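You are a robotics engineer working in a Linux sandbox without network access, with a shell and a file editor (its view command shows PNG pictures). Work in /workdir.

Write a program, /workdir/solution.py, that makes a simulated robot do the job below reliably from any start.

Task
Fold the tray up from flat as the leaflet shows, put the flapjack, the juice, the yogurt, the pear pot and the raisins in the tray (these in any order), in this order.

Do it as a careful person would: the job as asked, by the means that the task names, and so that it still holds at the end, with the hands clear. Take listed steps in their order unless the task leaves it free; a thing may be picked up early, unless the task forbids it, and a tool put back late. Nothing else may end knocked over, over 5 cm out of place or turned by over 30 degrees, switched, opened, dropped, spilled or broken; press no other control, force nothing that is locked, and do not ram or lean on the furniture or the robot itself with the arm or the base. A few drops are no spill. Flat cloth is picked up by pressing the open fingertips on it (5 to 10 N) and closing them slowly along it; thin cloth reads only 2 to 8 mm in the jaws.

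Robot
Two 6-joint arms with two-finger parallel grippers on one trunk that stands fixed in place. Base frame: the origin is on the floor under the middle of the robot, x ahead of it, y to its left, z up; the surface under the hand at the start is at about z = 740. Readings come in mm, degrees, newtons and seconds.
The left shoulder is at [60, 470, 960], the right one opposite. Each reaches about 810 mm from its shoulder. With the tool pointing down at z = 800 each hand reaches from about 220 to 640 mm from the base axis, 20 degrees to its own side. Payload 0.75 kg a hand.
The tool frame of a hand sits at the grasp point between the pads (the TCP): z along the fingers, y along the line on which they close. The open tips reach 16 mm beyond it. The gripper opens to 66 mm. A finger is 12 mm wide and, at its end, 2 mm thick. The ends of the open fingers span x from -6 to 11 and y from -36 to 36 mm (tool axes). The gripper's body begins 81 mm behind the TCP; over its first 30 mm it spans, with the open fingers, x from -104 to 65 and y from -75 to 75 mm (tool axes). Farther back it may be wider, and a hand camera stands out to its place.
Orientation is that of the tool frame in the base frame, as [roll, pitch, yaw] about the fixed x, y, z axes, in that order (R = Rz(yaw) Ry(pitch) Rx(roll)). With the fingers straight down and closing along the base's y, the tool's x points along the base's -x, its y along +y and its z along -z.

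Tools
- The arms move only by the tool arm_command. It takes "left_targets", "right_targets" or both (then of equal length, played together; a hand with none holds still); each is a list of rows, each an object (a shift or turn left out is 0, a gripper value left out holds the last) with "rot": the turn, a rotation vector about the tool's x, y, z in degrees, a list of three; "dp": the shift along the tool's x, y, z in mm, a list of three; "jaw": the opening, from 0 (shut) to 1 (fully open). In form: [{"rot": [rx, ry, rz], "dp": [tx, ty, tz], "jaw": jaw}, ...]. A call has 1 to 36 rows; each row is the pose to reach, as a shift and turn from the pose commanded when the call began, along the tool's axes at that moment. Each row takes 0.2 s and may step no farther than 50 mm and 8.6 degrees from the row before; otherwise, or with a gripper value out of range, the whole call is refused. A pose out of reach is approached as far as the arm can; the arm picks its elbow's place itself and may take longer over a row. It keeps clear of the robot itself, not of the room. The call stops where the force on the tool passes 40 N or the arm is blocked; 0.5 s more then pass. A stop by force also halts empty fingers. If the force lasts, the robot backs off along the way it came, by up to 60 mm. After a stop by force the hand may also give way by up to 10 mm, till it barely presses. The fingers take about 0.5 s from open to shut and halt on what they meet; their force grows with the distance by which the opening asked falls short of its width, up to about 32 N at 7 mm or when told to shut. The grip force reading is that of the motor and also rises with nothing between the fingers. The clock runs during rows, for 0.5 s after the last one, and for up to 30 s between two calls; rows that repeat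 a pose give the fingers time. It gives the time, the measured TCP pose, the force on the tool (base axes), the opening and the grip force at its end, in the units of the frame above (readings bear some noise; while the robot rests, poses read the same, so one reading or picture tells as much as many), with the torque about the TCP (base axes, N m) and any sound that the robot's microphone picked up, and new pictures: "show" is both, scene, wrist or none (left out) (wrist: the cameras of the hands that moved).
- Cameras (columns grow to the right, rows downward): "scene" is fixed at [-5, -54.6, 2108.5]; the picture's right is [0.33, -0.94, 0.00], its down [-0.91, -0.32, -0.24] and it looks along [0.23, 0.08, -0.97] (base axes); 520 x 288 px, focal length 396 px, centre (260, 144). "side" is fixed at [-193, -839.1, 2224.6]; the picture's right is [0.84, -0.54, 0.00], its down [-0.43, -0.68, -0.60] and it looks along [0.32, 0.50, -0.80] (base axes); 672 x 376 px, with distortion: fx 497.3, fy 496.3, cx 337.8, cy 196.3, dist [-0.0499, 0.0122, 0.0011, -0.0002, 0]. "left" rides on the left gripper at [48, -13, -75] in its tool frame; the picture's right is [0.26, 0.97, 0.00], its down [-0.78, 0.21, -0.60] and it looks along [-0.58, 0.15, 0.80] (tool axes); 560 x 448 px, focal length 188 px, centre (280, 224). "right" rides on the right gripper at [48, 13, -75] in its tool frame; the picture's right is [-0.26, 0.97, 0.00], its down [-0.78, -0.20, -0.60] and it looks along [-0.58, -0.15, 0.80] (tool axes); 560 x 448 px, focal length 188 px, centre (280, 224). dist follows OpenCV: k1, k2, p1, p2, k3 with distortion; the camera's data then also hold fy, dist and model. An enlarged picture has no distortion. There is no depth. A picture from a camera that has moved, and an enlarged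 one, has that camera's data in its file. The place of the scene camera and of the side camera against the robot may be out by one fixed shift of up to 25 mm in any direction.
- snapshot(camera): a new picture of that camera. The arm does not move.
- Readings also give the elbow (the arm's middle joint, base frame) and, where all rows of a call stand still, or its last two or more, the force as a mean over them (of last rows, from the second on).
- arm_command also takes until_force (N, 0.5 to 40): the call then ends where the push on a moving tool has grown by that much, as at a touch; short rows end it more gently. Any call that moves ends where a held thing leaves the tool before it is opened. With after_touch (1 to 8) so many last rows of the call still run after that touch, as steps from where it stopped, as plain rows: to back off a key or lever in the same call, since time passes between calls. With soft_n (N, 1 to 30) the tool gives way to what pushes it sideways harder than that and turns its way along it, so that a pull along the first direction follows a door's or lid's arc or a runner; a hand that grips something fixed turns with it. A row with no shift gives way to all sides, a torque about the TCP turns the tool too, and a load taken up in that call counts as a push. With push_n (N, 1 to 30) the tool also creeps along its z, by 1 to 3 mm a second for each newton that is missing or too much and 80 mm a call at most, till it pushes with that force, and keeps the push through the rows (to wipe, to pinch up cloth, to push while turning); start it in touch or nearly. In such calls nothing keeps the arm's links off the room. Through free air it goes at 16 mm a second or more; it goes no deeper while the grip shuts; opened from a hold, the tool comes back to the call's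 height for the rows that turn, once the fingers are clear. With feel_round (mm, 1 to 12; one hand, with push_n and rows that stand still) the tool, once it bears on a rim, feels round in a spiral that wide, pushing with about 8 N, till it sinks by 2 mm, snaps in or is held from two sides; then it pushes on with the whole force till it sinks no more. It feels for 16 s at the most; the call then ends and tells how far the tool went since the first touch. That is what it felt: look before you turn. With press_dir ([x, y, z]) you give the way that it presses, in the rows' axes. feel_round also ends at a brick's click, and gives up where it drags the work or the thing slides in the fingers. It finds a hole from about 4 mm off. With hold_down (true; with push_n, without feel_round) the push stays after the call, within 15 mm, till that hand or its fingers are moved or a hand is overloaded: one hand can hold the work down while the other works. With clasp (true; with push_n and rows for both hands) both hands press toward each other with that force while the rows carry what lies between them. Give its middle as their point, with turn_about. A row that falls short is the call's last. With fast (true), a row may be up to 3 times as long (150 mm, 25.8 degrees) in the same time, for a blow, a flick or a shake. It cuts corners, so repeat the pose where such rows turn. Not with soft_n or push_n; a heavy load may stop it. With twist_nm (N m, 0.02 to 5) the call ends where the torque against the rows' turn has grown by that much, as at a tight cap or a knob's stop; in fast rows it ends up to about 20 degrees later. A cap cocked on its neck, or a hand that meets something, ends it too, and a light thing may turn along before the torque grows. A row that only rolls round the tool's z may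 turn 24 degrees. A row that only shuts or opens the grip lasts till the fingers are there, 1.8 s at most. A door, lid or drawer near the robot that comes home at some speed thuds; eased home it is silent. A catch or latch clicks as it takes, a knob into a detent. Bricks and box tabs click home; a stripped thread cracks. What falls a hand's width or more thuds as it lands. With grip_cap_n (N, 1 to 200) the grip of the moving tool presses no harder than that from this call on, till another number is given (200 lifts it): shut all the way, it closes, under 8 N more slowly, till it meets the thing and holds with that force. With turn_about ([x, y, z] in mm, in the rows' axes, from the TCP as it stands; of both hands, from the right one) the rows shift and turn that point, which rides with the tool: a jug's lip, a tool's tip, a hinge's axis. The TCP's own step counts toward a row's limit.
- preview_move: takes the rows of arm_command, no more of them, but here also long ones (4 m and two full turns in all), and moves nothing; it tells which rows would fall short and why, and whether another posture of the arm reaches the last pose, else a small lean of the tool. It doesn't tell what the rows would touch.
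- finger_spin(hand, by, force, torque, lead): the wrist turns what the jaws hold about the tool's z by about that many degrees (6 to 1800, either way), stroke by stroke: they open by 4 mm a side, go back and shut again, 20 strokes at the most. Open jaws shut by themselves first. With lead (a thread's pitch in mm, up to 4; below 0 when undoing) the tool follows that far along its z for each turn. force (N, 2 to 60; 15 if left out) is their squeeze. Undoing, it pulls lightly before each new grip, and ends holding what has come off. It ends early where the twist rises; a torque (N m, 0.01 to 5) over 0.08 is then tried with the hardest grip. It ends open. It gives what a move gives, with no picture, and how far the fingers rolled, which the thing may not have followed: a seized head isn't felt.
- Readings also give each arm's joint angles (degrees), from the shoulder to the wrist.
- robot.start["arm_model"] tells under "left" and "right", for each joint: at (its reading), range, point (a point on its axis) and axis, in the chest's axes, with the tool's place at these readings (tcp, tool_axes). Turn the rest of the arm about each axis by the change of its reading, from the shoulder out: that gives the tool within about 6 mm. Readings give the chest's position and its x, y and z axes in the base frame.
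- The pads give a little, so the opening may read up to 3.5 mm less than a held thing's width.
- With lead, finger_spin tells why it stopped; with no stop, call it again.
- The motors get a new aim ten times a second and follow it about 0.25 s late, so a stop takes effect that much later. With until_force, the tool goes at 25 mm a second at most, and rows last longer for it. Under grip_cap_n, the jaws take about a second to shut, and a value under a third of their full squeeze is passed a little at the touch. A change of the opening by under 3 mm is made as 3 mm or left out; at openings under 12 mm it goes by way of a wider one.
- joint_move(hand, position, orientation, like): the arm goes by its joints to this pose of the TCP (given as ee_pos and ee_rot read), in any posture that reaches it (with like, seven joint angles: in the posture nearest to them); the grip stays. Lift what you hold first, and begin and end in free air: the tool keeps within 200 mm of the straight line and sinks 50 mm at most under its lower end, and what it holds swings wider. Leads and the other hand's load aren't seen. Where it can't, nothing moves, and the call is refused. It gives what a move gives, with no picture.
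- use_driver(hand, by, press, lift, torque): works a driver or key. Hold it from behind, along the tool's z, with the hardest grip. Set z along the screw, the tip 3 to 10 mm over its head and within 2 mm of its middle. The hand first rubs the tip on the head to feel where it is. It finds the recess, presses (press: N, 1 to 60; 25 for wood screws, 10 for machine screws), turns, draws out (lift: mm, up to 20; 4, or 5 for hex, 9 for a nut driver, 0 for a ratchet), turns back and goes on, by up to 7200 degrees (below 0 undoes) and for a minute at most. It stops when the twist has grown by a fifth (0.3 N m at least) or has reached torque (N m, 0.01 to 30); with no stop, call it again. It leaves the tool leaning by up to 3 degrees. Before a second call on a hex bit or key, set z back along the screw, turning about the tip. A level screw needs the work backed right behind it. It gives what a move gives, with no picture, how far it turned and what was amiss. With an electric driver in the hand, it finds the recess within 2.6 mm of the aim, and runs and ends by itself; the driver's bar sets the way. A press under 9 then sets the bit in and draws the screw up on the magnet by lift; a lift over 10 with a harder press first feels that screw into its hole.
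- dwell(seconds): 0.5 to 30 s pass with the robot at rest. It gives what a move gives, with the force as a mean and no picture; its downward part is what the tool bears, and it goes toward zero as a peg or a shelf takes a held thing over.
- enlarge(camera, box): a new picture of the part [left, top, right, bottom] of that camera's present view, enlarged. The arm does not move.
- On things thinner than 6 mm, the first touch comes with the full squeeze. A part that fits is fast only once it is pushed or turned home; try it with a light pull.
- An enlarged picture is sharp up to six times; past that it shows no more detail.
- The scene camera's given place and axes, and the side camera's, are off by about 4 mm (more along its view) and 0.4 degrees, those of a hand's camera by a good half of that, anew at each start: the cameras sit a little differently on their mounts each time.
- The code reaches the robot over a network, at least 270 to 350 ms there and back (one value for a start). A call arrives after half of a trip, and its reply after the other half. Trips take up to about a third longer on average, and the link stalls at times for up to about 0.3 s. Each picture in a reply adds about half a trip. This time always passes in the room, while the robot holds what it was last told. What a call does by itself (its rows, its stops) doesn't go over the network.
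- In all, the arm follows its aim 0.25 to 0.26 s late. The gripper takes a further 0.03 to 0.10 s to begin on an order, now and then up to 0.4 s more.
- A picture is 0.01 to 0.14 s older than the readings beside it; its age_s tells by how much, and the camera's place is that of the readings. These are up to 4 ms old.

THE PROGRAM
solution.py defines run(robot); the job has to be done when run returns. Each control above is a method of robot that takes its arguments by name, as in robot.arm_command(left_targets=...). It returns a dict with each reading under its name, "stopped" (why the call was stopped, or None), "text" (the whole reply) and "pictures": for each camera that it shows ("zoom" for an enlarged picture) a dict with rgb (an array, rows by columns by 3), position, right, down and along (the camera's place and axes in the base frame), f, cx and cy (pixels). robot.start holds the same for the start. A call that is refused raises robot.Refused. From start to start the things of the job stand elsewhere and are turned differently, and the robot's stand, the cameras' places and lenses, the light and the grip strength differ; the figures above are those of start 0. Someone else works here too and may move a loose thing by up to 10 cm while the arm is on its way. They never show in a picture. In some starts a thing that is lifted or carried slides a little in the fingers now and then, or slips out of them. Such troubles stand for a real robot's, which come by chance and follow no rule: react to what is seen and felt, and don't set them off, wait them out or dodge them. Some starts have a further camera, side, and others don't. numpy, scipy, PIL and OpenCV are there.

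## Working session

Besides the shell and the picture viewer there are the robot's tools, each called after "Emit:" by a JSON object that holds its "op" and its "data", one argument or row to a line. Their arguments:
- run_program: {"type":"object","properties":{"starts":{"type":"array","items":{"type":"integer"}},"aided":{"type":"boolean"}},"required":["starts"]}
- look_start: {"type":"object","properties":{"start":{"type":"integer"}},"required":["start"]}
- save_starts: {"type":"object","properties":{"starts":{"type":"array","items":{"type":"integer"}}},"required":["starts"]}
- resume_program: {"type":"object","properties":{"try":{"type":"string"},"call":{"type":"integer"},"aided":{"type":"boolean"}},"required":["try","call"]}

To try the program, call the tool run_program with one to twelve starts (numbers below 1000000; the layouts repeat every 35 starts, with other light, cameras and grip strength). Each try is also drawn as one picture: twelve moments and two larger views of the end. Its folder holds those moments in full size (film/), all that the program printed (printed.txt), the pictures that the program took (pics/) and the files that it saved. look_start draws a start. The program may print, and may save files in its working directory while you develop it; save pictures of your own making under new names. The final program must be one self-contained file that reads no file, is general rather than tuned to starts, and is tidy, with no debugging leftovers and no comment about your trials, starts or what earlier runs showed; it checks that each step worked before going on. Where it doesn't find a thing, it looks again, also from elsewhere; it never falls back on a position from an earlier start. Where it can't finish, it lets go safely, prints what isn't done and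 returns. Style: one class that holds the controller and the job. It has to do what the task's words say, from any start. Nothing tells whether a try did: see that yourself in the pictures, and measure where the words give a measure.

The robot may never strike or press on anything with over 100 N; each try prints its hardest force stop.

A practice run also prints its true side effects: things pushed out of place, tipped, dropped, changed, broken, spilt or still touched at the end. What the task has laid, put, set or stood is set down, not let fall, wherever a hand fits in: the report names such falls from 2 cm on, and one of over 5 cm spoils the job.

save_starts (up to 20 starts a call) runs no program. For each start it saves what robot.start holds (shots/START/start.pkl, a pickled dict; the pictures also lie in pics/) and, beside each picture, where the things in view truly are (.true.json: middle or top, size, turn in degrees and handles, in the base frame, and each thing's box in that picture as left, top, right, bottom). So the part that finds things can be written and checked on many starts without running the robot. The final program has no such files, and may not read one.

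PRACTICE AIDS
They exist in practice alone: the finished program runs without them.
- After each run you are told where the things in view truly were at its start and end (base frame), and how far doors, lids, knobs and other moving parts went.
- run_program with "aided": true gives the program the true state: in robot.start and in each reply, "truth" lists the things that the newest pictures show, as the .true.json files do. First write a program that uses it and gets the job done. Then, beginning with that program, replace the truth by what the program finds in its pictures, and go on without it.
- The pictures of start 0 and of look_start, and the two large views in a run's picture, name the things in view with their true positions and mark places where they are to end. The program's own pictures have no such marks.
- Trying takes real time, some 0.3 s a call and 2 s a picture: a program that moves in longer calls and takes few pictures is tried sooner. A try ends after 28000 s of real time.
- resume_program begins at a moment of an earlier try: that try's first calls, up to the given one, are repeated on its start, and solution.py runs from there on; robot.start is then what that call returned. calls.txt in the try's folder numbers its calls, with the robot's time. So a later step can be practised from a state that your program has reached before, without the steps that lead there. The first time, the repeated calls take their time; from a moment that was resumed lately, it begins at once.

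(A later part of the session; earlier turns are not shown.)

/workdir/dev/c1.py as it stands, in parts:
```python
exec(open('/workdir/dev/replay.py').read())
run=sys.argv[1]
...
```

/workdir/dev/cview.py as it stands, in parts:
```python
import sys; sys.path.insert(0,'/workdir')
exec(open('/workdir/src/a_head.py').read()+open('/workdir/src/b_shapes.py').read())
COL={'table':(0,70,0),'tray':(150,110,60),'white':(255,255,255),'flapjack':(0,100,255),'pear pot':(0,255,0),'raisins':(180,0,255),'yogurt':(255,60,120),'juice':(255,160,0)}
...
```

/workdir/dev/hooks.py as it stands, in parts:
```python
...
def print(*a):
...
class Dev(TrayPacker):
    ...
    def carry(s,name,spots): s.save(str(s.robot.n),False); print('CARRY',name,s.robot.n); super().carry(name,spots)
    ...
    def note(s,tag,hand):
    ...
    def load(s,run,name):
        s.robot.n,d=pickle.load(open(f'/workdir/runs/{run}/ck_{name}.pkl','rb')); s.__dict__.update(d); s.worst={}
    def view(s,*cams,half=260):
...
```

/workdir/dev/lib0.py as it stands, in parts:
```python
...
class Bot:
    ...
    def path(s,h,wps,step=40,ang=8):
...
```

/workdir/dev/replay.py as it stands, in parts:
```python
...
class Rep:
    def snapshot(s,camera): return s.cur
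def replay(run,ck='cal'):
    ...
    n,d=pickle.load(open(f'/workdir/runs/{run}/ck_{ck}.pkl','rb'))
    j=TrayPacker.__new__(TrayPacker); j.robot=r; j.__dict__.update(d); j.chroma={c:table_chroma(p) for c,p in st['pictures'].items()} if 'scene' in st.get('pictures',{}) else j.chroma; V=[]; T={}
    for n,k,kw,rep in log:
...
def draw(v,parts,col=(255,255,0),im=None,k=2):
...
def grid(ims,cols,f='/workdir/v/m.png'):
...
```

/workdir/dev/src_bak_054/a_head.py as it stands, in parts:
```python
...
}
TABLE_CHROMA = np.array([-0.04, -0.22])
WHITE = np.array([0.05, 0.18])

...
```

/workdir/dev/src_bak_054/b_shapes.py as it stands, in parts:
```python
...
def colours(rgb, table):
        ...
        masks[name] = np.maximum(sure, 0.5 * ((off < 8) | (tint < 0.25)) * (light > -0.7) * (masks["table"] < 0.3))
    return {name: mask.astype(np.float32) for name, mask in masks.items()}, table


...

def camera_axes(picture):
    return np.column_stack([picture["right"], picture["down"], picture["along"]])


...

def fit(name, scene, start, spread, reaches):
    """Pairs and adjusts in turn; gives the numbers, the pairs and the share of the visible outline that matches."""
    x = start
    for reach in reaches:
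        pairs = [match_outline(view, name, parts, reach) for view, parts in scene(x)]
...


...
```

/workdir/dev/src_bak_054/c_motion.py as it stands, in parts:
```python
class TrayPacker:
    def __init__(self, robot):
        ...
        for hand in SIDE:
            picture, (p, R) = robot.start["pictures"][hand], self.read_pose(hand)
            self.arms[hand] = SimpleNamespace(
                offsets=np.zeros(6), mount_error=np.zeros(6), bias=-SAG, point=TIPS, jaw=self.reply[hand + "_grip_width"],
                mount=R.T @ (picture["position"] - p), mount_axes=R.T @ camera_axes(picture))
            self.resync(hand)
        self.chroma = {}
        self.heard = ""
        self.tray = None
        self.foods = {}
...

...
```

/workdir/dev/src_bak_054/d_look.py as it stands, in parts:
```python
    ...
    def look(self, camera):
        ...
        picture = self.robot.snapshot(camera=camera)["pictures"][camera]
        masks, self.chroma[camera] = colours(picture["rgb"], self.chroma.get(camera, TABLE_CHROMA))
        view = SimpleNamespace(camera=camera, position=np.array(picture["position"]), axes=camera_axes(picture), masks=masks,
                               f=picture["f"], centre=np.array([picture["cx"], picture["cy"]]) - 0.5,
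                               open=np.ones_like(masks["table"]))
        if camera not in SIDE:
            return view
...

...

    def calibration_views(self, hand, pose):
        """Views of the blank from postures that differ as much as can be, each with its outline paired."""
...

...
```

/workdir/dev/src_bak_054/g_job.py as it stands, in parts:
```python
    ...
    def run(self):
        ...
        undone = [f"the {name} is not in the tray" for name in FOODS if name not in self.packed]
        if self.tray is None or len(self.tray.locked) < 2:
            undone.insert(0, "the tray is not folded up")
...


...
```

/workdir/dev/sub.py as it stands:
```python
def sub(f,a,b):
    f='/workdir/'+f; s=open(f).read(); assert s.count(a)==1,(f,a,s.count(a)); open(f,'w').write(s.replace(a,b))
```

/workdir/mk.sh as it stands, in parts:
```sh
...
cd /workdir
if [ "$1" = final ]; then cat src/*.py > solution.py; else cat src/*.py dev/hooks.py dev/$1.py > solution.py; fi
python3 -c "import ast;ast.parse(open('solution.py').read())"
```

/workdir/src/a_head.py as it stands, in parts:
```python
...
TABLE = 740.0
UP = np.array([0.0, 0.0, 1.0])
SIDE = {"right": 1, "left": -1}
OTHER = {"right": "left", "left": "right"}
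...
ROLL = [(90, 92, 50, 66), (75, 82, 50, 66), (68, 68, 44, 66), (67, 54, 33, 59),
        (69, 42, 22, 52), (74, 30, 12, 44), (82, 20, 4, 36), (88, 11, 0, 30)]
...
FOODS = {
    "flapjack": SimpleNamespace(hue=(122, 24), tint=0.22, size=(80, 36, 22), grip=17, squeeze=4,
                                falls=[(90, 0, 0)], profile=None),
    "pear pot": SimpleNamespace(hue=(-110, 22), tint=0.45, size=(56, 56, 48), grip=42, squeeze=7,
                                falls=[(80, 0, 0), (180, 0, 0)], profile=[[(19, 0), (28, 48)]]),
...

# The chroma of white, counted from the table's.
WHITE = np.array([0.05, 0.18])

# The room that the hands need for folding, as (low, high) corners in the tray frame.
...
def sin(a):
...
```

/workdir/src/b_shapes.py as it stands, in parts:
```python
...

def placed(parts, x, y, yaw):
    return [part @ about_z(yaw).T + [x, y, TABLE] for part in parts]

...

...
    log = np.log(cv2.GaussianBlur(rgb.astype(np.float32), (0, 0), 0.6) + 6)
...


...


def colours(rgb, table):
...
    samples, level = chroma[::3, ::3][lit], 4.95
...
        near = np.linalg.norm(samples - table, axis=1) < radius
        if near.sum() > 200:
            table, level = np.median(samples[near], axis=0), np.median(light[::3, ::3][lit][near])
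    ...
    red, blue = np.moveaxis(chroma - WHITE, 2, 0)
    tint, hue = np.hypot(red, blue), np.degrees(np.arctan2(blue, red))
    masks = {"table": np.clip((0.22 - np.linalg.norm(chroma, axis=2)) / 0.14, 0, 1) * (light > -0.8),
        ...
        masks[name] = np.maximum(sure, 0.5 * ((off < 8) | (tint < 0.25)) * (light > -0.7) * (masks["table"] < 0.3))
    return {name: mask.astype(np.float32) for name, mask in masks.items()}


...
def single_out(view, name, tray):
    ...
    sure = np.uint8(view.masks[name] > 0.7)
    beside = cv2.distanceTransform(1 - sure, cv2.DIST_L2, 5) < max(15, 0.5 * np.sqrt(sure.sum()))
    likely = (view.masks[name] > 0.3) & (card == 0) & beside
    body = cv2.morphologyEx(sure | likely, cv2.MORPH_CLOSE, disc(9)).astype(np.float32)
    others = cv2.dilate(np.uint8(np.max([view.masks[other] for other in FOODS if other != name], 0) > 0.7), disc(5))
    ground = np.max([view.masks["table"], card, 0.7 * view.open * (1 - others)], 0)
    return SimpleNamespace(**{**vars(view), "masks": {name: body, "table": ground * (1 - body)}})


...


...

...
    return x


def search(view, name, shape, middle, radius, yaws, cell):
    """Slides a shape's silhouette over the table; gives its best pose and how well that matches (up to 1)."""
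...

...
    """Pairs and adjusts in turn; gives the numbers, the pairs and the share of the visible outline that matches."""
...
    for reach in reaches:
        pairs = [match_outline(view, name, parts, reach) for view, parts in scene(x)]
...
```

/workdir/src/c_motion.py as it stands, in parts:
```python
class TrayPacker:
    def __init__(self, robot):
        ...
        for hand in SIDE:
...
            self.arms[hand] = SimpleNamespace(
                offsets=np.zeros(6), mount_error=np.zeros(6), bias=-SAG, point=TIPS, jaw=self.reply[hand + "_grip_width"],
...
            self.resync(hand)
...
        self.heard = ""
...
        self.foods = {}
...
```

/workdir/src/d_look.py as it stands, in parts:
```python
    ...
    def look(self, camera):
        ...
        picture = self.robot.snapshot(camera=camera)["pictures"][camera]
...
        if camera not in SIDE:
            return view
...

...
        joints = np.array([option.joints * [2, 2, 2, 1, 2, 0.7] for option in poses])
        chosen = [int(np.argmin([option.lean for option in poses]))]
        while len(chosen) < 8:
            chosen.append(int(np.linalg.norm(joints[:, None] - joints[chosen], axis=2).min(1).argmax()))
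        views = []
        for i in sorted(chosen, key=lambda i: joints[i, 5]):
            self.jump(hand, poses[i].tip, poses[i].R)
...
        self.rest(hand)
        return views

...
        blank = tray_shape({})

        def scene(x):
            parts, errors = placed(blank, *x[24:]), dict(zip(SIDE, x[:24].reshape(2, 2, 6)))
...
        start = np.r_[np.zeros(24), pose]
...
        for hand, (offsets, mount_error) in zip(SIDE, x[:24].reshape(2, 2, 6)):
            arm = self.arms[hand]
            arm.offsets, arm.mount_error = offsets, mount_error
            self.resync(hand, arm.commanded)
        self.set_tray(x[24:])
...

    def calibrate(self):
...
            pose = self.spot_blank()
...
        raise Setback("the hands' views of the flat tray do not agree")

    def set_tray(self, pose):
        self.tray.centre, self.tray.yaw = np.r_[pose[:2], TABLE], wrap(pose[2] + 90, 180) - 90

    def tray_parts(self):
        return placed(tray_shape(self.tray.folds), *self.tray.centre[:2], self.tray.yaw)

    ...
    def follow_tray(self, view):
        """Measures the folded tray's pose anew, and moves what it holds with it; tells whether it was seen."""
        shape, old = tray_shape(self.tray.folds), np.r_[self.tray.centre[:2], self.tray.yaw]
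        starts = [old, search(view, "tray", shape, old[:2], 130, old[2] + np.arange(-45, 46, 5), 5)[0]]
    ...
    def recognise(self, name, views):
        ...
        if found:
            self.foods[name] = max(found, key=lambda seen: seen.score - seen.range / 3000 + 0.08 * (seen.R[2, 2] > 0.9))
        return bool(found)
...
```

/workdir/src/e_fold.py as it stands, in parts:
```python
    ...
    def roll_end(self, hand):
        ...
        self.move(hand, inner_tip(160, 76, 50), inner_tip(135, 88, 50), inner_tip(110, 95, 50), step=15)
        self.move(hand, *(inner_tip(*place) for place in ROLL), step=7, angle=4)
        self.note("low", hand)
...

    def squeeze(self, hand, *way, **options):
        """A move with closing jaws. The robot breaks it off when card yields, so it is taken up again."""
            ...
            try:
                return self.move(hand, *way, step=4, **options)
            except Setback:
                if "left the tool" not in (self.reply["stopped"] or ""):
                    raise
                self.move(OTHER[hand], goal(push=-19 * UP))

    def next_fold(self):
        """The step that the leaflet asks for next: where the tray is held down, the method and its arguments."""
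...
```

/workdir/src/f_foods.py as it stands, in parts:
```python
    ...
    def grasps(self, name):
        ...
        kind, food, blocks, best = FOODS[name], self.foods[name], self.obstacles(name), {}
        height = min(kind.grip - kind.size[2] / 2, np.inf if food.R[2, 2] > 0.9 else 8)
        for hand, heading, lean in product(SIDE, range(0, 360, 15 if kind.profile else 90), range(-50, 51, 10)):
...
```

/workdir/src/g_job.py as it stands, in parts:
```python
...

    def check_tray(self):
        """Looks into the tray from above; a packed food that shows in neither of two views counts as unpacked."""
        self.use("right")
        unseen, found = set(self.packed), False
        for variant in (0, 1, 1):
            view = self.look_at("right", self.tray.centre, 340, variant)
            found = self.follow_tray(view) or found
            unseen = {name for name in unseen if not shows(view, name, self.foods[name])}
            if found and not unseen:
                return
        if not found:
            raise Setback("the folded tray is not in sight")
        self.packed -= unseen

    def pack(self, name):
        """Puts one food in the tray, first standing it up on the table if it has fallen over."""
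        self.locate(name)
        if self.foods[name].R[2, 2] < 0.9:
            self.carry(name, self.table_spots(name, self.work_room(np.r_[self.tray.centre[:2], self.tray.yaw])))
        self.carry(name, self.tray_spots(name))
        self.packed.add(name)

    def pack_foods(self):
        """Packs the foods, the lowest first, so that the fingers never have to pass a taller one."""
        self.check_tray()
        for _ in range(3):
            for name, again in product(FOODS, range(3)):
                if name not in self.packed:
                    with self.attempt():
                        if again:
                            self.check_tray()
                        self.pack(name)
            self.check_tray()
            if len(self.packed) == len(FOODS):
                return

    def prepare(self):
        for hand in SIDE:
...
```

```bash
cd /workdir && python3 - <<'E'
exec(open('/workdir/dev/sub.py').read())
sub('src/b_shapes.py','''def colours(rgb, table):
    """Per-pixel masks of the table, the card and the foods, and the table's chroma in this picture."""
    log = np.log(cv2.GaussianBlur(rgb.astype(np.float32), (0, 0), 0.6) + 6)
    chroma, light = log[..., ::2] - log[..., 1:2], log.mean(2)
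    lit = (light[::3, ::3] > 4.3) & (light[::3, ::3] < 5.35)
    samples, level = chroma[::3, ::3][lit], 4.95
    for radius in (0.12, 0.12, 0.1, 0.08, 0.06, 0.06):
''','''def chroma_and_light(rgb):
    log = np.log(cv2.GaussianBlur(rgb.astype(np.float32), (0, 0), 0.6) + 6)
    return log[..., ::2] - log[..., 1:2], log.mean(2)


def table_chroma(picture):
    """The green table's chroma as this camera renders it: the least red of what lies in the table's place."""
    chroma, light = chroma_and_light(picture["rgb"])
    pixels = project(camera_of(picture), np.array([[x, y, TABLE] for x in range(210, 600, 10) for y in range(-550, 550, 10)]))
    samples = np.column_stack([sample(chroma[..., i], pixels) for i in (0, 1)])[sample(light, pixels) > 4.2]
    return np.median(samples[samples[:, 0] < np.percentile(samples[:, 0], 30)], axis=0)


def colours(rgb, table):
    """Per-pixel masks of the table, the card and the foods, given the table's chroma roughly."""
    chroma, light = chroma_and_light(rgb)
    lit = (light[::3, ::3] > 4.2) & (light[::3, ::3] < 5.4)
    samples, level = chroma[::3, ::3][lit], 4.95
    for radius in (0.1, 0.08, 0.06, 0.06):
''')
sub('src/b_shapes.py','for name, mask in masks.items()}, table\n','for name, mask in masks.items()}\n')
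sub('src/b_shapes.py','''def camera_axes(picture):
    return np.column_stack([picture["right"], picture["down"], picture["along"]])
''','''def camera_of(picture):
    return SimpleNamespace(position=np.array(picture["position"]), f=picture["f"], centre=np.array([picture["cx"], picture["cy"]]) - 0.5,
                           axes=np.column_stack([picture["right"], picture["down"], picture["along"]]))
''')
sub('src/a_head.py','TABLE_CHROMA = np.array([-0.04, -0.22])\n','\n# The chroma of white, counted from the table\'s.\n')
sub('src/c_motion.py','''            picture, (p, R) = robot.start["pictures"][hand], self.read_pose(hand)''','''            camera, (p, R) = camera_of(robot.start["pictures"][hand]), self.read_pose(hand)''')
sub('src/c_motion.py','''mount=R.T @ (picture["position"] - p), mount_axes=R.T @ camera_axes(picture))''','''mount=R.T @ (camera.position - p), mount_axes=R.T @ camera.axes)''')
sub('src/c_motion.py','''self.chroma = {}''','''self.chroma = {camera: table_chroma(robot.start["pictures"][camera]) for camera in ("scene", *SIDE)}''')
sub('src/d_look.py','''        masks, self.chroma[camera] = colours(picture["rgb"], self.chroma.get(camera, TABLE_CHROMA))
        view = SimpleNamespace(camera=camera, position=np.array(picture["position"]), axes=camera_axes(picture), masks=masks,
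                               f=picture["f"], centre=np.array([picture["cx"], picture["cy"]]) - 0.5,
                               open=np.ones_like(masks["table"]))
''','''        masks = colours(picture["rgb"], self.chroma[camera])
        view = SimpleNamespace(**vars(camera_of(picture)), camera=camera, masks=masks, open=np.ones_like(masks["table"]))
''')
s=open('src/d_look.py').read()
a=s.index('    def calibration_views'); b=s.index('    def set_tray')
s=s[:a]+'''    def varied_views(self, hand, target):
        """Views of the target from postures that differ as much as can be."""
        poses = self.viewpoints(hand, target, (290, 360))
        joints = np.array([option.joints * [2, 2, 2, 1, 2, 0.7] for option in poses])
        chosen = [int(np.argmin([option.lean for option in poses]))]
        while len(chosen) < 8:
            chosen.append(int(np.linalg.norm(joints[:, None] - joints[chosen], axis=2).min(1).argmax()))
        views = []
        for i in sorted(chosen, key=lambda i: joints[i, 5]):
            self.jump(hand, poses[i].tip, poses[i].R)
            views.append(self.look(hand))
        self.rest(hand)
        return views

    def reconcile(self, views, pose):
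        """Finds the joints' and cameras' errors and the blank's pose with which its views agree; gives how well they do."""
        blank = tray_shape({})

        def scene(x):
            parts, errors = placed(blank, *x[24:]), dict(zip(SIDE, x[:24].reshape(2, 2, 6)))
            return [(self.corrected(view, *errors[view.camera]), parts) for view in views]
        start = np.r_[np.zeros(24), pose]
        spread = np.r_[np.tile(np.repeat([0.5, 1, 0.8, 0.08], 3), 2), 50, 50, 10]
        rough = climb("tray", scene, start, np.r_[np.tile(np.repeat([0, 2, 0, 0], 3), 2), 10, 10, 2])
        x, _, quality = fit("tray", scene, start, spread, (16, 8, 4, 3), rough)
        for hand, (offsets, mount_error) in zip(SIDE, x[:24].reshape(2, 2, 6)):
            arm = self.arms[hand]
            arm.offsets, arm.mount_error = offsets, mount_error
            self.resync(hand, arm.commanded)
        self.set_tray(x[24:])
        return quality

    def calibrate(self):
        """Calibrates both arms on the flat blank, and gives the views taken of it."""
        for shift in (0, 40, -40):
            pose = self.spot_blank()
            target = np.array([max(pose[0], 330), pose[1] + shift, TABLE])
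            views = [view for hand in SIDE for view in self.varied_views(hand, target)]
            if self.reconcile(views, pose) > 0.45:
                return [self.corrected(view, self.arms[view.camera].offsets, self.arms[view.camera].mount_error) for view in views]
        raise Setback("the hands' views of the flat tray do not agree")

'''+s[b:]
open('src/d_look.py','w').write(s)
sub('src/c_motion.py','self.tray = None','self.tray = SimpleNamespace(centre=None, yaw=None, folds={}, locked=set())')
sub('src/g_job.py','if self.tray is None or len','if len')
sub('src/b_shapes.py','''def fit(name, scene, start, spread, reaches):
    """Pairs and adjusts in turn; gives the numbers, the pairs and the share of the visible outline that matches."""
    x = start
''','''def fit(name, scene, start, spread, reaches, guess=None):
    """Pairs and adjusts in turn; gives the numbers, the pairs and the share of the visible outline that matches."""
    x = start if guess is None else guess
''')
sub('src/b_shapes.py','''def search(view,''','''def climb(name, scene, x, steps):
    """Steps the numbers up and down for as long as the views and parts that `scene` makes of them agree better."""
    def score(y):
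        return sum(agreement(view, name, parts) for view, parts in scene(y))
    moves, best = np.diag(steps)[steps > 0], score(x)
    for scale in (1, 1, 1, 0.5, 0.5, 0.25):
        for move in scale * np.vstack([moves, -moves]):
            while (tried := score(x + move)) > best:
                x, best = x + move, tried
    return x


def search(view,''')
sub('dev/replay.py','''j.__dict__.update(d); V=[]''','''j.__dict__.update(d); j.chroma={c:table_chroma(p) for c,p in st['pictures'].items()} if 'scene' in st.get('pictures',{}) else j.chroma; V=[]''')
E
cat > dev/c2.py <<'E'
exec(open('/workdir/dev/replay.py').read())
import os
rng=np.random.default_rng(int(sys.argv[1]))
for run in sys.argv[2:]:
    st,log=pickle.load(open(f'/workdir/runs/{run}/log.pkl','rb')); r=Rep(); r.start=st; j=TrayPacker(r); V=[]
    for n,k,kw,rep in log[:17]:
        r.cur=rep; c=kw['camera']; v=j.look(c)
        if c=='scene': pose,score=search(v,'tray',tray_shape({}),np.array([400.,-50]),330,range(-180,0,4),6)
        else: V.append(v)
    T={t['name']:t for t in st['truth']}['tray']; t=time.time(); q=j.reconcile(V,pose)
    print(run,round(q,2),j.tray.centre[:2]-T['centre'][:2],round(wrap(j.tray.yaw-T['yaw'],180),1),*[j.arms[h].offsets for h in SIDE],round(time.time()-t),'s',flush=True)
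    f=f'/workdir/runs/{run}/ck_survey.pkl'
    if os.path.exists(f): d=pickle.load(open(f,'rb'))[1]; print('     was',d['tray'].centre[:2]-T['centre'][:2],*[d['arms'][h].offsets for h in SIDE])
    if int(sys.argv[1]):
        new={h:rng.choice([-1,1],6)*rng.uniform(.6,1,6)*[2.2,2,2,5.5,5.5,5.5] for h in SIDE}
        for v in V: v.joints=v.joints+j.arms[v.camera].offsets-new[v.camera]
        q=j.reconcile(V,pose); print('     hard',round(q,2),j.tray.centre[:2]-T['centre'][:2],*[j.arms[h].offsets-new[h] for h in SIDE],flush=True)
E
python3 dev/c2.py 1 055_start30 055_start32 055_start13 046_start11 > /tmp/a.txt & python3 dev/c2.py 2 054_start15 054_start23 054_start3 048_start27; wait; cat /tmp/a.txt
```

```text
054_start15 0.67 [-1.   1.9] 0.8 [ 0.6 -0.2  0.2 -0.9 -0.7  1.1] [ 0.2  0.2 -0.2 -2.   1.7  0.8] 17 s
     was [-1.2  1.9] [ 0.6 -0.2  0.2 -0.9 -0.7  1.1] [ 0.1  0.2 -0.2 -2.   1.7  0.8]
     hard 0.67 [-1.   1.9] [ 0. -0.  0.  0. -0.  0.] [ 0.  0. -0. -0.  0.  0.]
054_start23 0.87 [-1.5  2.1] 0.1 [-0.6 -0.2  0.4  2.2  0.3 -1.1] [ 0.6 -0.1  0.7 -2.4 -0.1  0.4] 12 s
     was [-1.7  2.3] [-0.6 -0.2  0.4  2.3  0.2 -1. ] [ 0.6 -0.   0.7 -2.4 -0.1  0.4]
     hard 0.87 [-1.5  2.1] [ 0. -0.  0. -0. -0. -0.] [ 0. -0.  0. -0. -0.  0.]
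054_start3 0.92 [-0.9  0.1] -0.4 [ 0.6  0.2 -0.3 -1.7  0.8 -0.4] [ 0.1  0.2 -0.2 -0.4  0.5  0.3] 11 s
     was [-1.   0.1] [ 0.6  0.2 -0.3 -1.6  0.8 -0.4] [ 0.1  0.2 -0.2 -0.4  0.5  0.3]
     hard 0.92 [-0.9  0.2] [ 0.  0. -0. -0.  0. -0.] [ 0.  0. -0. -0.  0.  0.]
048_start27 0.93 [-4.3 -1.3] -0.3 [-0.1 -0.   0.2 -0.2  1.3  1.3] [ 0.   0.2 -0.1  0.   1.4  1.4] 10 s
     was [-4.3 -1.3] [-0.1 -0.1  0.2 -0.2  1.3  1.3] [ 0.   0.2 -0.1  0.   1.4  1.4]
     hard 0.93 [-4.2 -1.3] [-0.  0. -0. -0.  0.  0.] [ 0.  0. -0. -0.  0.  0.]
055_start30 0.77 [-6.3 -0.9] -0.1 [-0.8 -0.  -0.1  1.8  2.5  0.5] [-1.4 -0.4  0.1  3.7  2.6  2.8] 17 s
     hard 0.77 [-6.3 -0.9] [-0.  0. -0. -0.  0. -0.] [-0. -0.  0.  0. -0. -0.]
055_start32 0.65 [-4.5  2. ] 0.1 [ 1.8  0.6 -0.6 -3.3  0.5 -3.6] [ 0.2  0.7 -0.3 -2.7  2.9 -0.4] 12 s
     hard 0.65 [-4.4  1.9] [-0.  0. -0. -0.  0. -0.] [-0.  0. -0. -0.  0. -0.]
055_start13 0.86 [3.3 1.7] 0.5 [-0.3 -0.2  0.   0.7 -0.9  1.6] [-0.4 -0.2  0.3  0.5 -0.8 -2.7] 10 s
     was [3.3 1.6] [-0.3 -0.2  0.   0.7 -0.9  1.6] [-0.4 -0.2  0.3  0.4 -0.8 -2.7]
     hard 0.86 [3.3 1.7] [-0. -0.  0.  0. -0.  0.] [-0. -0.  0.  0. -0. -0.]
046_start11 0.62 [-4.  -0.4] -0.6 [ 0.6 -0.   0.  -1.4  1.2  0.2] [ 1.9  0.1  0.1 -3.6 -1.2 -3.2] 9 s
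     was [-3.9 -0.5] [ 0.6 -0.   0.  -1.4  1.2  0. ] [ 1.9 -0.1  0.3 -3.6 -1.3 -3. ]
     hard 0.62 [-4.1 -0.4] [ 0. -0.  0.  0. -0.  0.] [ 0. -0.  0. -0. -0.  0.]
```

```bash
cd /workdir && python3 - <<'E'
exec(open('/workdir/dev/sub.py').read())
sub('src/d_look.py','''        x, _, quality = fit("tray", scene, start''','''        x, pairs, _ = fit("tray", scene, start''')
sub('src/d_look.py','''        return quality
''','''        return min(np.mean([len(paired.share) / (paired.sought + 1) for view, paired in zip(views, pairs) if view.camera == hand])
                   for hand in SIDE)
''')
sub('src/d_look.py','''pose with which its views agree; gives how well they do."""''','''pose with which its views agree.

        Gives the share of the outline that then matches, for the worse hand.
        """''')
E
awk '/STEP raise_wall .*-1/{p=1} /STEP fold_ear \(.left., 1/{p=0} /STEP raise_end \(.left/{p=1} /STEP lift_flap \(.right/{p=0} /CARRY juice/{if(n++==1)p=1} /not in sight/{p=0} p' runs/055_start13/dbg.txt | cut -c1-200
```

```text
STEP raise_wall ('right', -1)
232 behind    r tip [  92.5 -138.5    6.8] err [ 0.5 -0.  -0.3] F [-1.   0.3  2.1] w 65.8 bw=86 fw=23 lbe=-11 rfe=18 
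234 upright   r tip [ 91.8 -85.1  40.2] err [-0.2 -5.7 -2.1] F [ 4.  -8.   0.6] w 66.0 bw=86 fw=80 lbe=-11 rbe=-12 rfe=18 
236 fork      r tip [ 90.  -88.   42.6] err [-5.  -4.   1.6] F [-6.9 -0.2 -1.2] w 66.0 bw=86 fw=90 lbe=-11 rfe=-35 
239 over      r tip [ 92.2 -46.7  25.3] err [ 0.2 -4.9  2.1] F [ 12.4 -17.6  20.7] w 66.0 bw=86 fw=148 lbe=-11 rbe=-12 rfe=-30 
INSPECT  right 248 [394.4 -39.2 -90.4] 0.58 [391.0, -40.0, 741.0] -91.0 [-26, -11, -30, -12, 0, 0, 0, 0, 0, 0, 90, 86] t 466.7
STEP fold_ear ('right', 1)
252 ear over  r tip [76.7 43.1 32.3] err [0.1 0.9 0.3] F [ 4.1 -4.5  1.7] w 0.0 bw=86 fw=90 lbe=-11 rbe=145 rfe=-26 
INSPECT  right 262 [394.4 -38.7 -90.4] 0.69 [391.0, -40.0, 741.0] -91.0 [-26, -11, -26, 82, 0, 0, 0, 0, 0, 0, 90, 82] t 494.0
STEP fold_ear ('right', -1)
   !! 265 stopped in row 13 (right hand): the force on the tool passed its limit at 43 N (the readings are from after the stop); the commanded pose is now the measured one
SETBACK a move ended early: stopped in row 13 (right hand): the force on the tool passed its limit at 43 N (the readings are from after the stop); the commanded pose is now the measured one
INSPECT  right 273 [430.3 -13.6 -84. ] 0.76 [428.0, -14.0, 742.0] -84.0 [-26, -11, 5, 82, 0, 0, 1, 0, 0, 0, 91, 82] t 514.9
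INSPECT  right 286 [428.6 -10.9 -84. ] 0.71 [426.0, -11.0, 741.0] -84.0 [-26, -11, 5, 82, 0, 0, 1, 0, 0, 0, 90, 82] t 536.9
STEP fold_ear ('right', -1)
290 ear over  r tip [ 78.2 -39.5  31. ] err [ 1.7  2.7 -1. ] F [ 4.  -2.3  1.4] w 0.0 bw=82 fw=91 lbe=-11 rbe=82 rfe=145 riw=1 
INSPECT  right 300 [430.3  -8.  -83. ] 0.72 [427.0, -9.0, 741.0] -83.0 [-26, -11, 83, 82, 0, 1, 0, 0, 0, 1, 88, 82] t 564.5
INSPECT  left 313 [429.8  -8.4 -83. ] 0.62 [427.0, -10.0, 741.0] -83.0 [-26, -11, 83, 82, 0, 1, 0, 0, 0, 1, 88, 82] t 588.0
STEP raise_end ('left',)
359 under     l tip [220.2   0.4   5. ] err [ 0.2  0.4 -0. ] F [ 2.7 -2.6  3. ] w 65.8 bw=83 fw=89 lbe=80 lfe=83 liw=6 lwt=13 rbe=82 rfe=82 
361 curled    l tip [169.8   1.5  33. ] err [ 6.1  1.5 -3.9] F [ 8.9 -3.4  1.5] w 66.0 bw=83 fw=89 lbe=80 lfe=83 liw=12 low=24 lwt=27 rbe=82 rfe=82 
363 low       l tip [187.4   1.1   8. ] err [ 1.1  1.1 -1. ] F [-0.6  0.6  1.4] w 65.9 bw=83 fw=89 lbe=80 lfe=83 liw=10 low=11 lwt=18 rbe=82 rfe=82 
365 under2    l tip [157.8   0.5  14.6] err [ 4.4  0.5 -4.7] F [ 8.1 -4.   0.9] w 66.0 bw=83 fw=89 lbe=80 lfe=83 liw=10 low=26 lwt=22 rbe=82 rfe=82 
367 end up    l tip [114.1   1.   39.9] err [ 3.4  1.  -2.3] F [ 9.4 -4.9  2.3] w 66.0 bw=81 fw=86 lbe=90 lfe=90 liw=8 low=90 lwt=15 rbe=82 rfe=82 
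INSPECT  left 375 [429.6 -12.2 -83.6] 0.3 [427.0, -12.0, 741.0] -84.0 [85, 80, 82, 82, 8, 1, 90, 0, 15, 1, 86, 81] t 701.4
STEP lock_end ('left',)
   !! 379 stopped in row 21 (left hand): the held thing left the tool; the commanded pose is now the measured one
SETBACK a move ended early: stopped in row 21 (left hand): the held thing left the tool; the commanded pose is now the measured one
INSPECT  left 387 [429.1  -0.1 -83.5] 0.35 [427.0, -13.0, 741.0] -84.0 [85, 85, 82, 82, 8, 1, 90, 1, 15, 1, 86, 86] t 724.9
INSPECT  left 400 [429.6 -12.6 -83.5] 0.4 [427.0, -14.0, 741.0] -84.0 [84, 85, 82, 82, 8, 1, 51, 1, 15, 1, 86, 86] t 744.6
STEP lock_end ('left',)
405 low       l tip [100.6  -2.   10.7] err [-2.4 -2.  -0.3] F [ 4.6 -5.7  2.9] w 31.0 bw=86 fw=86 lbe=90 lfe=90 liw=58 low=90 lwt=98 rbe=82 rfe=82 
407 pinched   l tip [108.9  -1.7  11.1] err [-0.9 -1.7 -0.9] F [-0.7  0.   3.7] w 8.4 bw=86 fw=86 lbe=90 lfe=90 liw=109 low=90 lwt=71 rbe=82 rfe=82 
   !! 408 heard: click, click
409 down      l tip [109.1  -1.9   8.8] err [ 0.2 -0.2 -2.3] F [-6.   5.8 23. ] w 8.4 bw=87 fw=87 lbe=90 lfe=90 liw=99 low=90 lwt=81 rbe=82 rfe=82 
411 floor     l tip [109.6  -4.3   3.2] err [-0.2 -4.3 -0.8] F [ 8.8 -8.1 25.7] w 9.0 bw=88 fw=88 lbe=90 lfe=90 liw=99 low=90 lwt=82 rbe=82 rfe=82 
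INSPECT  left 420 [428.9 -13.3 -83.6] 0.61 [426.0, -14.0, 741.0] -84.0 [90, 90, 82, 82, 98, 1, 90, 0, 82, 1, 88, 88] t 779.0
424 pressed   l tip [108.7   0.9  56.3] err [-0.3  0.9 -0.7] F [-4.2  1.8 24.6] w 65.0 bw=88 fw=88 lbe=90 lfe=90 liw=90 low=90 lwt=90 rbe=82 rfe=82 
HEIGHT 53.11943857738993 2
INSPECT  left 432 [429.  -13.7 -83.6] 0.57 [426.0, -14.0, 741.0] -84.0 [90, 90, 82, 82, 90, 1, 90, 0, 90, 1, 88, 88] t 801.0
INSPECT  right 445 [428.  -11.9 -83.7] 0.68 [424.0, -13.0, 741.0] -84.0 [90, 90, 82, 82, 90, 1, 90, 0, 90, 1, 88, 88] t 825.3
CARRY juice 594
PLAN juice left w 38 lean 0 gcost 3 cost 3 from [379.5 380.4 792.5] to [390.   40.1 795.3] spin -14 lift 25 85 t 1113.0
604 held    err [ 0.3 -0.1 -0.7] y -0.2 z 71.3 w 37.4 6.2
FOLLOW left [427.1 -11.  -83.4] [(array([426.9, -10.8, -83.4]), 0.82, 198), (array([426.9, -10.8, -83.4]), 0.82, 198)] 18043 18043
607 low     err [ 0.3 -1.8 -1. ] y -1.8 z 85.1 w 37.1 7.9
608 down    err [ 0.8 -1.9  1.4] y -2.0 z 74.0 w 37.2 8.6
  seen juice [389.7  40.2 795.3] 7 1.0 0.84 true [387.0, 38.0, 795.0] 6.0 0
SETBACK the juice does not stand where it was put
FOLLOW right [426.9 -10.8 -83.4] [(array([427.6, -11.2, -83.5]), 0.94, 214), (array([427.6, -11.2, -83.5]), 0.94, 214)] 13130 13130
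CARRY juice 615
```

```bash
cd /workdir && cat > dev/i1.py <<'E'
exec(open('/workdir/dev/replay.py').read())
j,V,T=replay('055_start13','615')
ims=[]; f=j.foods['juice']
for v in V:
    if 609<v.n<625:
        s=sightings(v,'juice',j.tray_parts()); print(v.n,v.camera,shows(v,'juice',f),[(x.position,round(x.score,2),round(x.R[2,2])) for x in s])
        im=draw(v,[f.position+p@f.R.T for p in food_shape('juice')],k=1); cv2.putText(im,str(v.n),(3,14),0,.5,(255,255,0),1); so=single_out(v,'juice',j.tray_parts())
        ims+=[a[:300] for a in(im,np.uint8(255*np.dstack([v.masks['tray'],v.masks['table'],v.masks['juice']])),np.uint8(255*np.dstack([0*v.masks['tray'],so.masks['table'],so.masks['juice']])))]
grid(ims[:15],3)
E
python3 dev/i1.py
```

```text
612 left False [(array([392.8,  39.4, 792.5]), 0.58, 1), (array([419.9,  51.2, 759. ]), 0.37, 0), (array([421.9,  57.2, 764. ]), 0.42, 0), (array([392.7,  39.1, 792.5]), 0.47, 1)]
615 right True [(array([391.3,  41.6, 792.5]), 0.62, 1), (array([392.1,  69.1, 759. ]), 0.4, 0), (array([388.6,  72.7, 764. ]), 0.34, 0), (array([382.7,  40.9, 792.5]), 0.46, 1)]
618 left True [(array([391.9,  39.7, 792.5]), 0.56, 1), (array([415.3,  53.3, 759. ]), 0.43, 0), (array([418.7,  55.7, 764. ]), 0.48, 0), (array([415.3,  53.1, 759. ]), 0.42, 0), (array([418.1,  51.3, 764. ]), 0.37, 0), (array([441. ,  58.8, 764. ]), 0.43, 0)]
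620 left True [(array([393.2,  44.1, 792.5]), 0.56, 1), (array([428. ,  49.6, 759. ]), 0.51, 0), (array([423. ,  40.3, 764. ]), 0.32, 0), (array([394. ,  43.3, 792.5]), 0.42, 1), (array([402.7,  45.8, 759. ]), 0.5, 0)]
623 right True []
```

View /workdir/v/m.png

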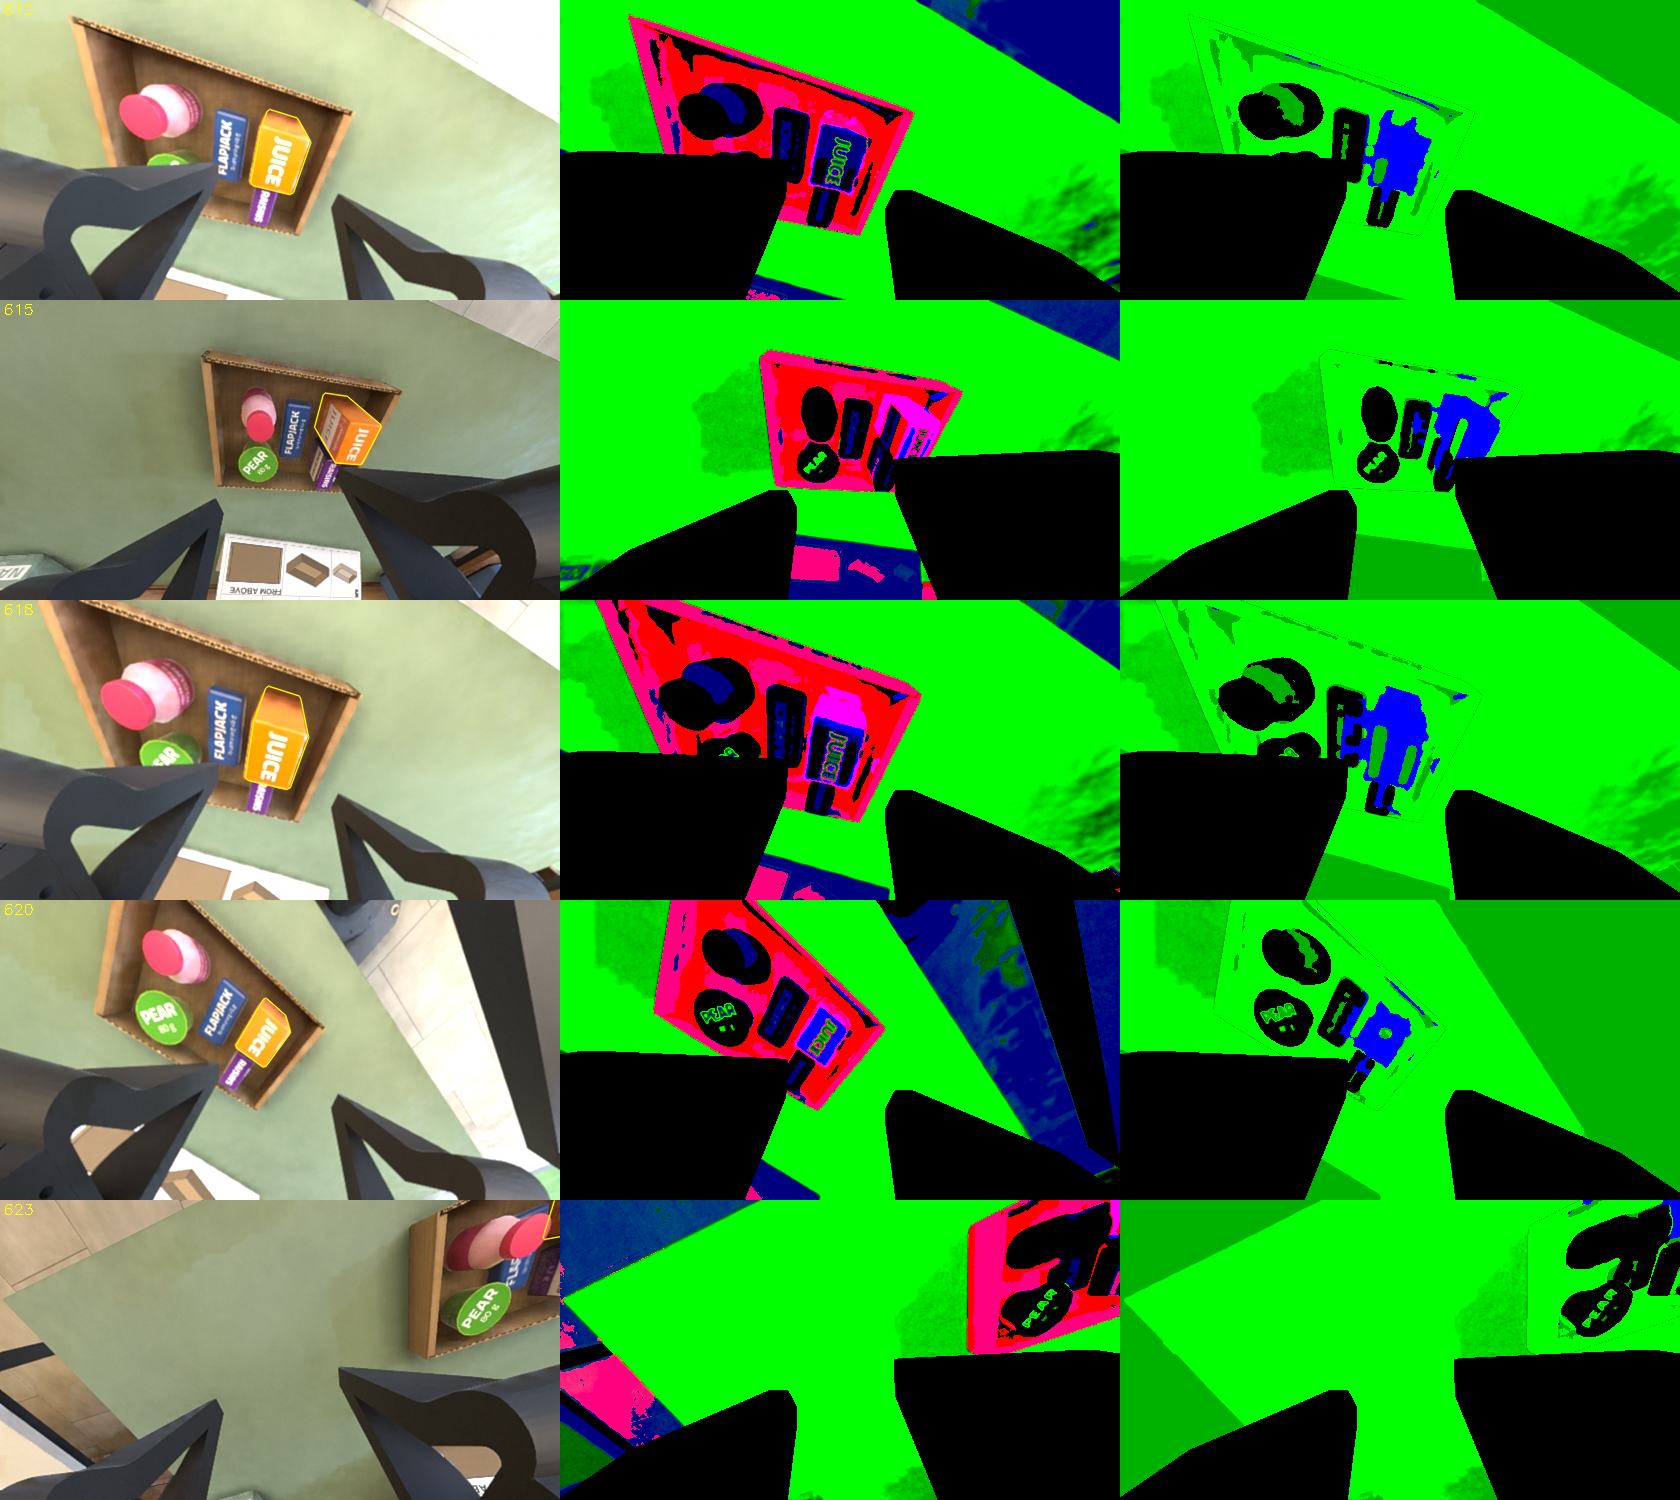

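```bash
cd /workdir && python3 - <<'E'
exec(open('/workdir/dev/sub.py').read())
sub('src/b_shapes.py','''    tint, hue = np.hypot''','''    overexposed = (rgb[..., 0] > 240) & (blue < -0.55)
    red = np.where(overexposed, np.maximum(red, -0.5 * blue), red)
    tint, hue = np.hypot''')
sub('src/b_shapes.py','''    beside = cv2.distanceTransform(1 - sure, cv2.DIST_L2, 5) < max(15, 0.5 * np.sqrt(sure.sum()))
    likely = (view.masks[name] > 0.3) & (card == 0) & beside
    body = cv2.morphologyEx(sure | likely, cv2.MORPH_CLOSE, disc(9)).astype(np.float32)
    others = cv2.dilate(np.uint8(np.max([view.masks[other] for other in FOODS if other != name], 0) > 0.7), disc(5))
''','''    others = cv2.dilate(np.uint8(np.max([view.masks[other] for other in FOODS if other != name], 0) > 0.7), disc(5))
    others = cv2.morphologyEx(others, cv2.MORPH_CLOSE, disc(9))
    beside = cv2.distanceTransform(1 - sure, cv2.DIST_L2, 5) < max(15, 0.5 * np.sqrt(sure.sum()))
    likely = (view.masks[name] > 0.3) & (card == 0) & (others == 0) & beside
    body = cv2.morphologyEx(sure | likely, cv2.MORPH_CLOSE, disc(9)).astype(np.float32)
''')
s=open('src/g_job.py').read()
a=s.index('    def check_tray'); b=s.index('    def prepare')
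s=s[:a]+'''    def check_tray(self):
        """Looks into the tray from above; a food counts as packed if it shows upright in its place there."""
        self.use("right")
        inside = {name for name, food in self.foods.items() if self.in_tray(food.position) and upright(food)}
        self.packed, found = set(), False
        for variant in (0, 1, 1):
            view = self.look_at("right", self.tray.centre, 340, variant)
            found = self.follow_tray(view) or found
            self.packed |= {name for name in inside if shows(view, name, self.foods[name])}
            if found and self.packed == inside:
                return
        if not found:
            raise Setback("the folded tray is not in sight")

    def pack(self, name):
        """Puts one food in the tray, first standing it up on the table if it has fallen over."""
        self.locate(name)
        if not upright(self.foods[name]):
            self.carry(name, self.table_spots(name, self.work_room(self.tray_pose())))
        self.carry(name, self.tray_spots(name))
        self.packed.add(name)

    def pack_foods(self):
        """Packs the foods, the lowest first, so that the fingers never have to pass a taller one."""
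        self.check_tray()
        for _ in range(3):
            for name, again in product(FOODS, range(4)):
                with self.attempt():
                    if again and name not in self.packed:
                        self.check_tray()
                    if name not in self.packed:
                        self.pack(name)
            self.check_tray()
            if len(self.packed) == len(FOODS):
                return

'''+s[b:]
s=s.replace('np.r_[self.tray.centre[:2], self.tray.yaw]','self.tray_pose()')
open('src/g_job.py','w').write(s)
sub('src/d_look.py','tray_shape(self.tray.folds), np.r_[self.tray.centre[:2], self.tray.yaw]','tray_shape(self.tray.folds), self.tray_pose()')
sub('src/d_look.py','''    def tray_parts(self):
        return placed(tray_shape(self.tray.folds), *self.tray.centre[:2], self.tray.yaw)''','''    def tray_pose(self):
        return np.r_[self.tray.centre[:2], self.tray.yaw]

    def tray_parts(self):
        return placed(tray_shape(self.tray.folds), *self.tray_pose())''')
sub('src/d_look.py','(seen.R[2, 2] > 0.9)','upright(seen)')
sub('src/f_foods.py','np.inf if food.R[2, 2] > 0.9 else 8','np.inf if upright(food) else 8')
sub('src/f_foods.py','self.foods[name].R[2, 2] < 0.9','not upright(self.foods[name])')
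sub('src/b_shapes.py','''def placed(parts''','''def upright(food):
    return food.R[2, 2] > 0.9


def placed(parts''')
sub('src/e_fold.py','''        self.move(hand, *(inner_tip(*place) for place in ROLL), step=7, angle=4)''','''        self.squeeze(hand, *(inner_tip(*place) for place in ROLL), step=7, angle=4)''')
sub('src/e_fold.py','''    def squeeze(self, hand, *way, **options):''','''    def squeeze(self, hand, *way, step=4, **options):''')
sub('src/e_fold.py','''*way, step=4, **options)
            except''','''*way, step=step, **options)
            except''')
sub('src/e_fold.py','''                self.move(OTHER[hand], goal(push=-19 * UP))
''','''                self.move(OTHER[hand], goal(push=-19 * UP))
                way = way[np.argmin([np.inf if tip is None else np.linalg.norm(tip - self.tip(hand)) for tip, *_ in way]):]
''')
sub('dev/hooks.py',"s.__dict__.update(d); s.worst={}","s.__dict__.update(d); s.worst={}; s.reply=s.robot.start")
E
python3 dev/i1.py; cat > dev/k1.py <<'E'
def exp(j):
    j.load('055_start13','263'); hand='right'; s=-1; self=j; j.full=True
    def beside(a): return goal(self.spot(hand, 110 + 52 * cos(a), s * (82 - 52 * sin(a)), 32))
    self.steer(hand)
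    self.move(hand, goal(beside(-38)[0] + 70 * UP, self.stance(hand, 20), 0), beside(-38), free=True); j.note('down',hand)
    A=np.linspace(-25, 130, 14)
    for k in range(0,8,2):
        self.move(hand, *map(beside, A[k:k+2])); j.note(str(round(A[k+1])),hand); print(j.reply['left_ft_force'],j.from_tray(j.tip('left')))
    j.robot.snapshot(camera='left')
E
./mk.sh k1
```

```text
612 left True [(array([392.8,  39.2, 792.5]), 0.67, 1), (array([423.4,  44.8, 759. ]), 0.37, 0), (array([427. ,  48.1, 764. ]), 0.35, 0), (array([392.9,  39.2, 792.5]), 0.49, 1)]
615 right True [(array([391.3,  41.6, 792.5]), 0.62, 1), (array([392.1,  69.1, 759. ]), 0.41, 0), (array([398.4,  89.7, 764. ]), 0.45, 0), (array([385.9,  44.9, 792.5]), 0.41, 1)]
618 left True [(array([392.6,  39.5, 792.5]), 0.67, 1), (array([417.5,  52.2, 759. ]), 0.44, 0), (array([416.8,  55.5, 764. ]), 0.37, 0), (array([385.9,  38.1, 792.5]), 0.36, 1), (array([419.7,  43.5, 759. ]), 0.44, 0), (array([419.4,  42.6, 764. ]), 0.38, 0)]
620 left True [(array([394. ,  43.3, 792.5]), 0.57, 1), (array([428. ,  49.4, 759. ]), 0.51, 0), (array([394. ,  43.3, 792.5]), 0.43, 1), (array([402.6,  46.1, 759. ]), 0.51, 0)]
623 right True []
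```

Emit:
{"op": "resume_program", "data": {
  "try": "055_start13",
  "call": 263,
  "aided": true
}}

```text
start 13: the program ran to its end; ended at 509 s after 11 calls; force stops 0; side effects: togo is still touched; togo right front ear is still touched; picture: runs/056_start13/film.png
truly, at the start (base frame, mm): tray middle [483.0, -32.0, 741.0], turned -88.0 degrees; flapjack middle [406.0, -369.0, 751.0], turned 130.0 degrees; tray inside top [487.0, -32.0, 743.0], turned -88.0 degrees; juice middle [372.0, 257.0, 792.0], turned 19.0 degrees; yogurt middle [612.0, -283.0, 783.0], turned -141.0 degrees; pear pot middle [333.0, -54.0, 764.0], turned 161.0 degrees; raisins middle [631.0, 182.0, 776.0], turned 12.0 degrees; tray left front ear middle [375.0, 108.0, 741.0], turned to 0.0 degrees (shut 90.0, open 0.0); tray front wall middle [380.0, -36.0, 741.0], turned to 0.0 degrees (shut 90.0, open 0.0); tray left outer wall middle [477.0, 108.0, 741.0], turned to 0.0 degrees (shut 90.0, open 0.0); tray left wall top middle [476.0, 138.0, 741.0], turned to 0.0 degrees (shut 90.0, open 0.0); tray right front ear middle [387.0, -180.0, 741.0], turned to 0.0 degrees (shut 90.0, open 0.0); tray left inner wall middle [475.0, 167.0, 741.0], turned to 0.0 degrees (shut 90.0, open 0.0); tray right wall top middle [490.0, -202.0, 741.0], turned to 0.0 degrees (shut 90.0, open 0.0); tray right outer wall middle [488.0, -172.0, 741.0], turned to 0.0 degrees (shut 90.0, open 0.0); tray right inner wall middle [491.0, -231.0, 741.0], turned to 0.0 degrees (shut 90.0, open 0.0)
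truly, at the end (base frame, mm): tray middle [401.0, -33.0, 744.0], turned -89.0 degrees; flapjack middle [397.0, -481.0, 751.0], turned 129.0 degrees; tray inside top [405.0, -33.0, 746.0], turned -89.0 degrees; juice middle [378.0, 381.0, 792.0], turned 20.0 degrees; yogurt middle [519.0, -481.0, 783.0], turned -141.0 degrees; pear pot middle [280.0, -382.0, 764.0], turned 161.0 degrees; raisins middle [519.0, 360.0, 776.0], turned 12.0 degrees; tray right front ear middle [349.0, -172.0, 768.0], turned to 31.1 degrees (shut 90.0, open 0.0); tray back wall middle [481.0, -31.0, 771.0], turned to 82.0 degrees (shut 90.0, open 0.0); tray right outer wall middle [402.0, -173.0, 744.0], turned to -7.3 degrees (shut 90.0, open 0.0); tray right wall top middle [403.0, -203.0, 741.0], turned to 5.9 degrees (shut 90.0, open 0.0); tray right inner wall middle [403.0, -232.0, 741.0], turned to 0.1 degrees (shut 90.0, open 0.0); tray front wall middle [331.0, -33.0, 770.0], turned to 103.9 degrees (shut 90.0, open 0.0); tray right back ear middle [448.0, -146.0, 777.0], turned to 82.4 degrees (shut 90.0, open 0.0); tray left outer wall middle [399.0, 107.0, 741.0], turned to 1.4 degrees (shut 90.0, open 0.0); tray left back ear middle [485.0, 112.0, 765.0], turned to -11.0 degrees (shut 90.0, open 0.0)
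truly, parts that move: tray left front ear turns from 90 (shut) to 0 (open) degrees: 0 at the start, -25.8 to 0.1 on the way, -25.8 at the end; tray front wall turns from 90 (shut) to 0 (open) degrees: 0 at the start, 0 to 152 on the way, 103.9 at the end; tray left outer wall turns from 90 (shut) to 0 (open) degrees: 0 at the start, 0 to 1.4 on the way, 1.4 at the end; tray left wall top turns from 90 (shut) to 0 (open) degrees: 0 at the start, 0 to 0 on the way, -0 at the end; tray right front ear turns from 90 (shut) to 0 (open) degrees: 0 at the start, -49.6 to 40.7 on the way, 31.1 at the end; tray left inner wall turns from 90 (shut) to 0 (open) degrees: 0 at the start, 0 to 0 on the way, -0 at the end; tray right wall top turns from 90 (shut) to 0 (open) degrees: 0 at the start, 0 to 5.9 on the way, 5.9 at the end; tray right outer wall turns from 90 (shut) to 0 (open) degrees: 0 at the start, -7.3 to 0.1 on the way, -7.3 at the end
```

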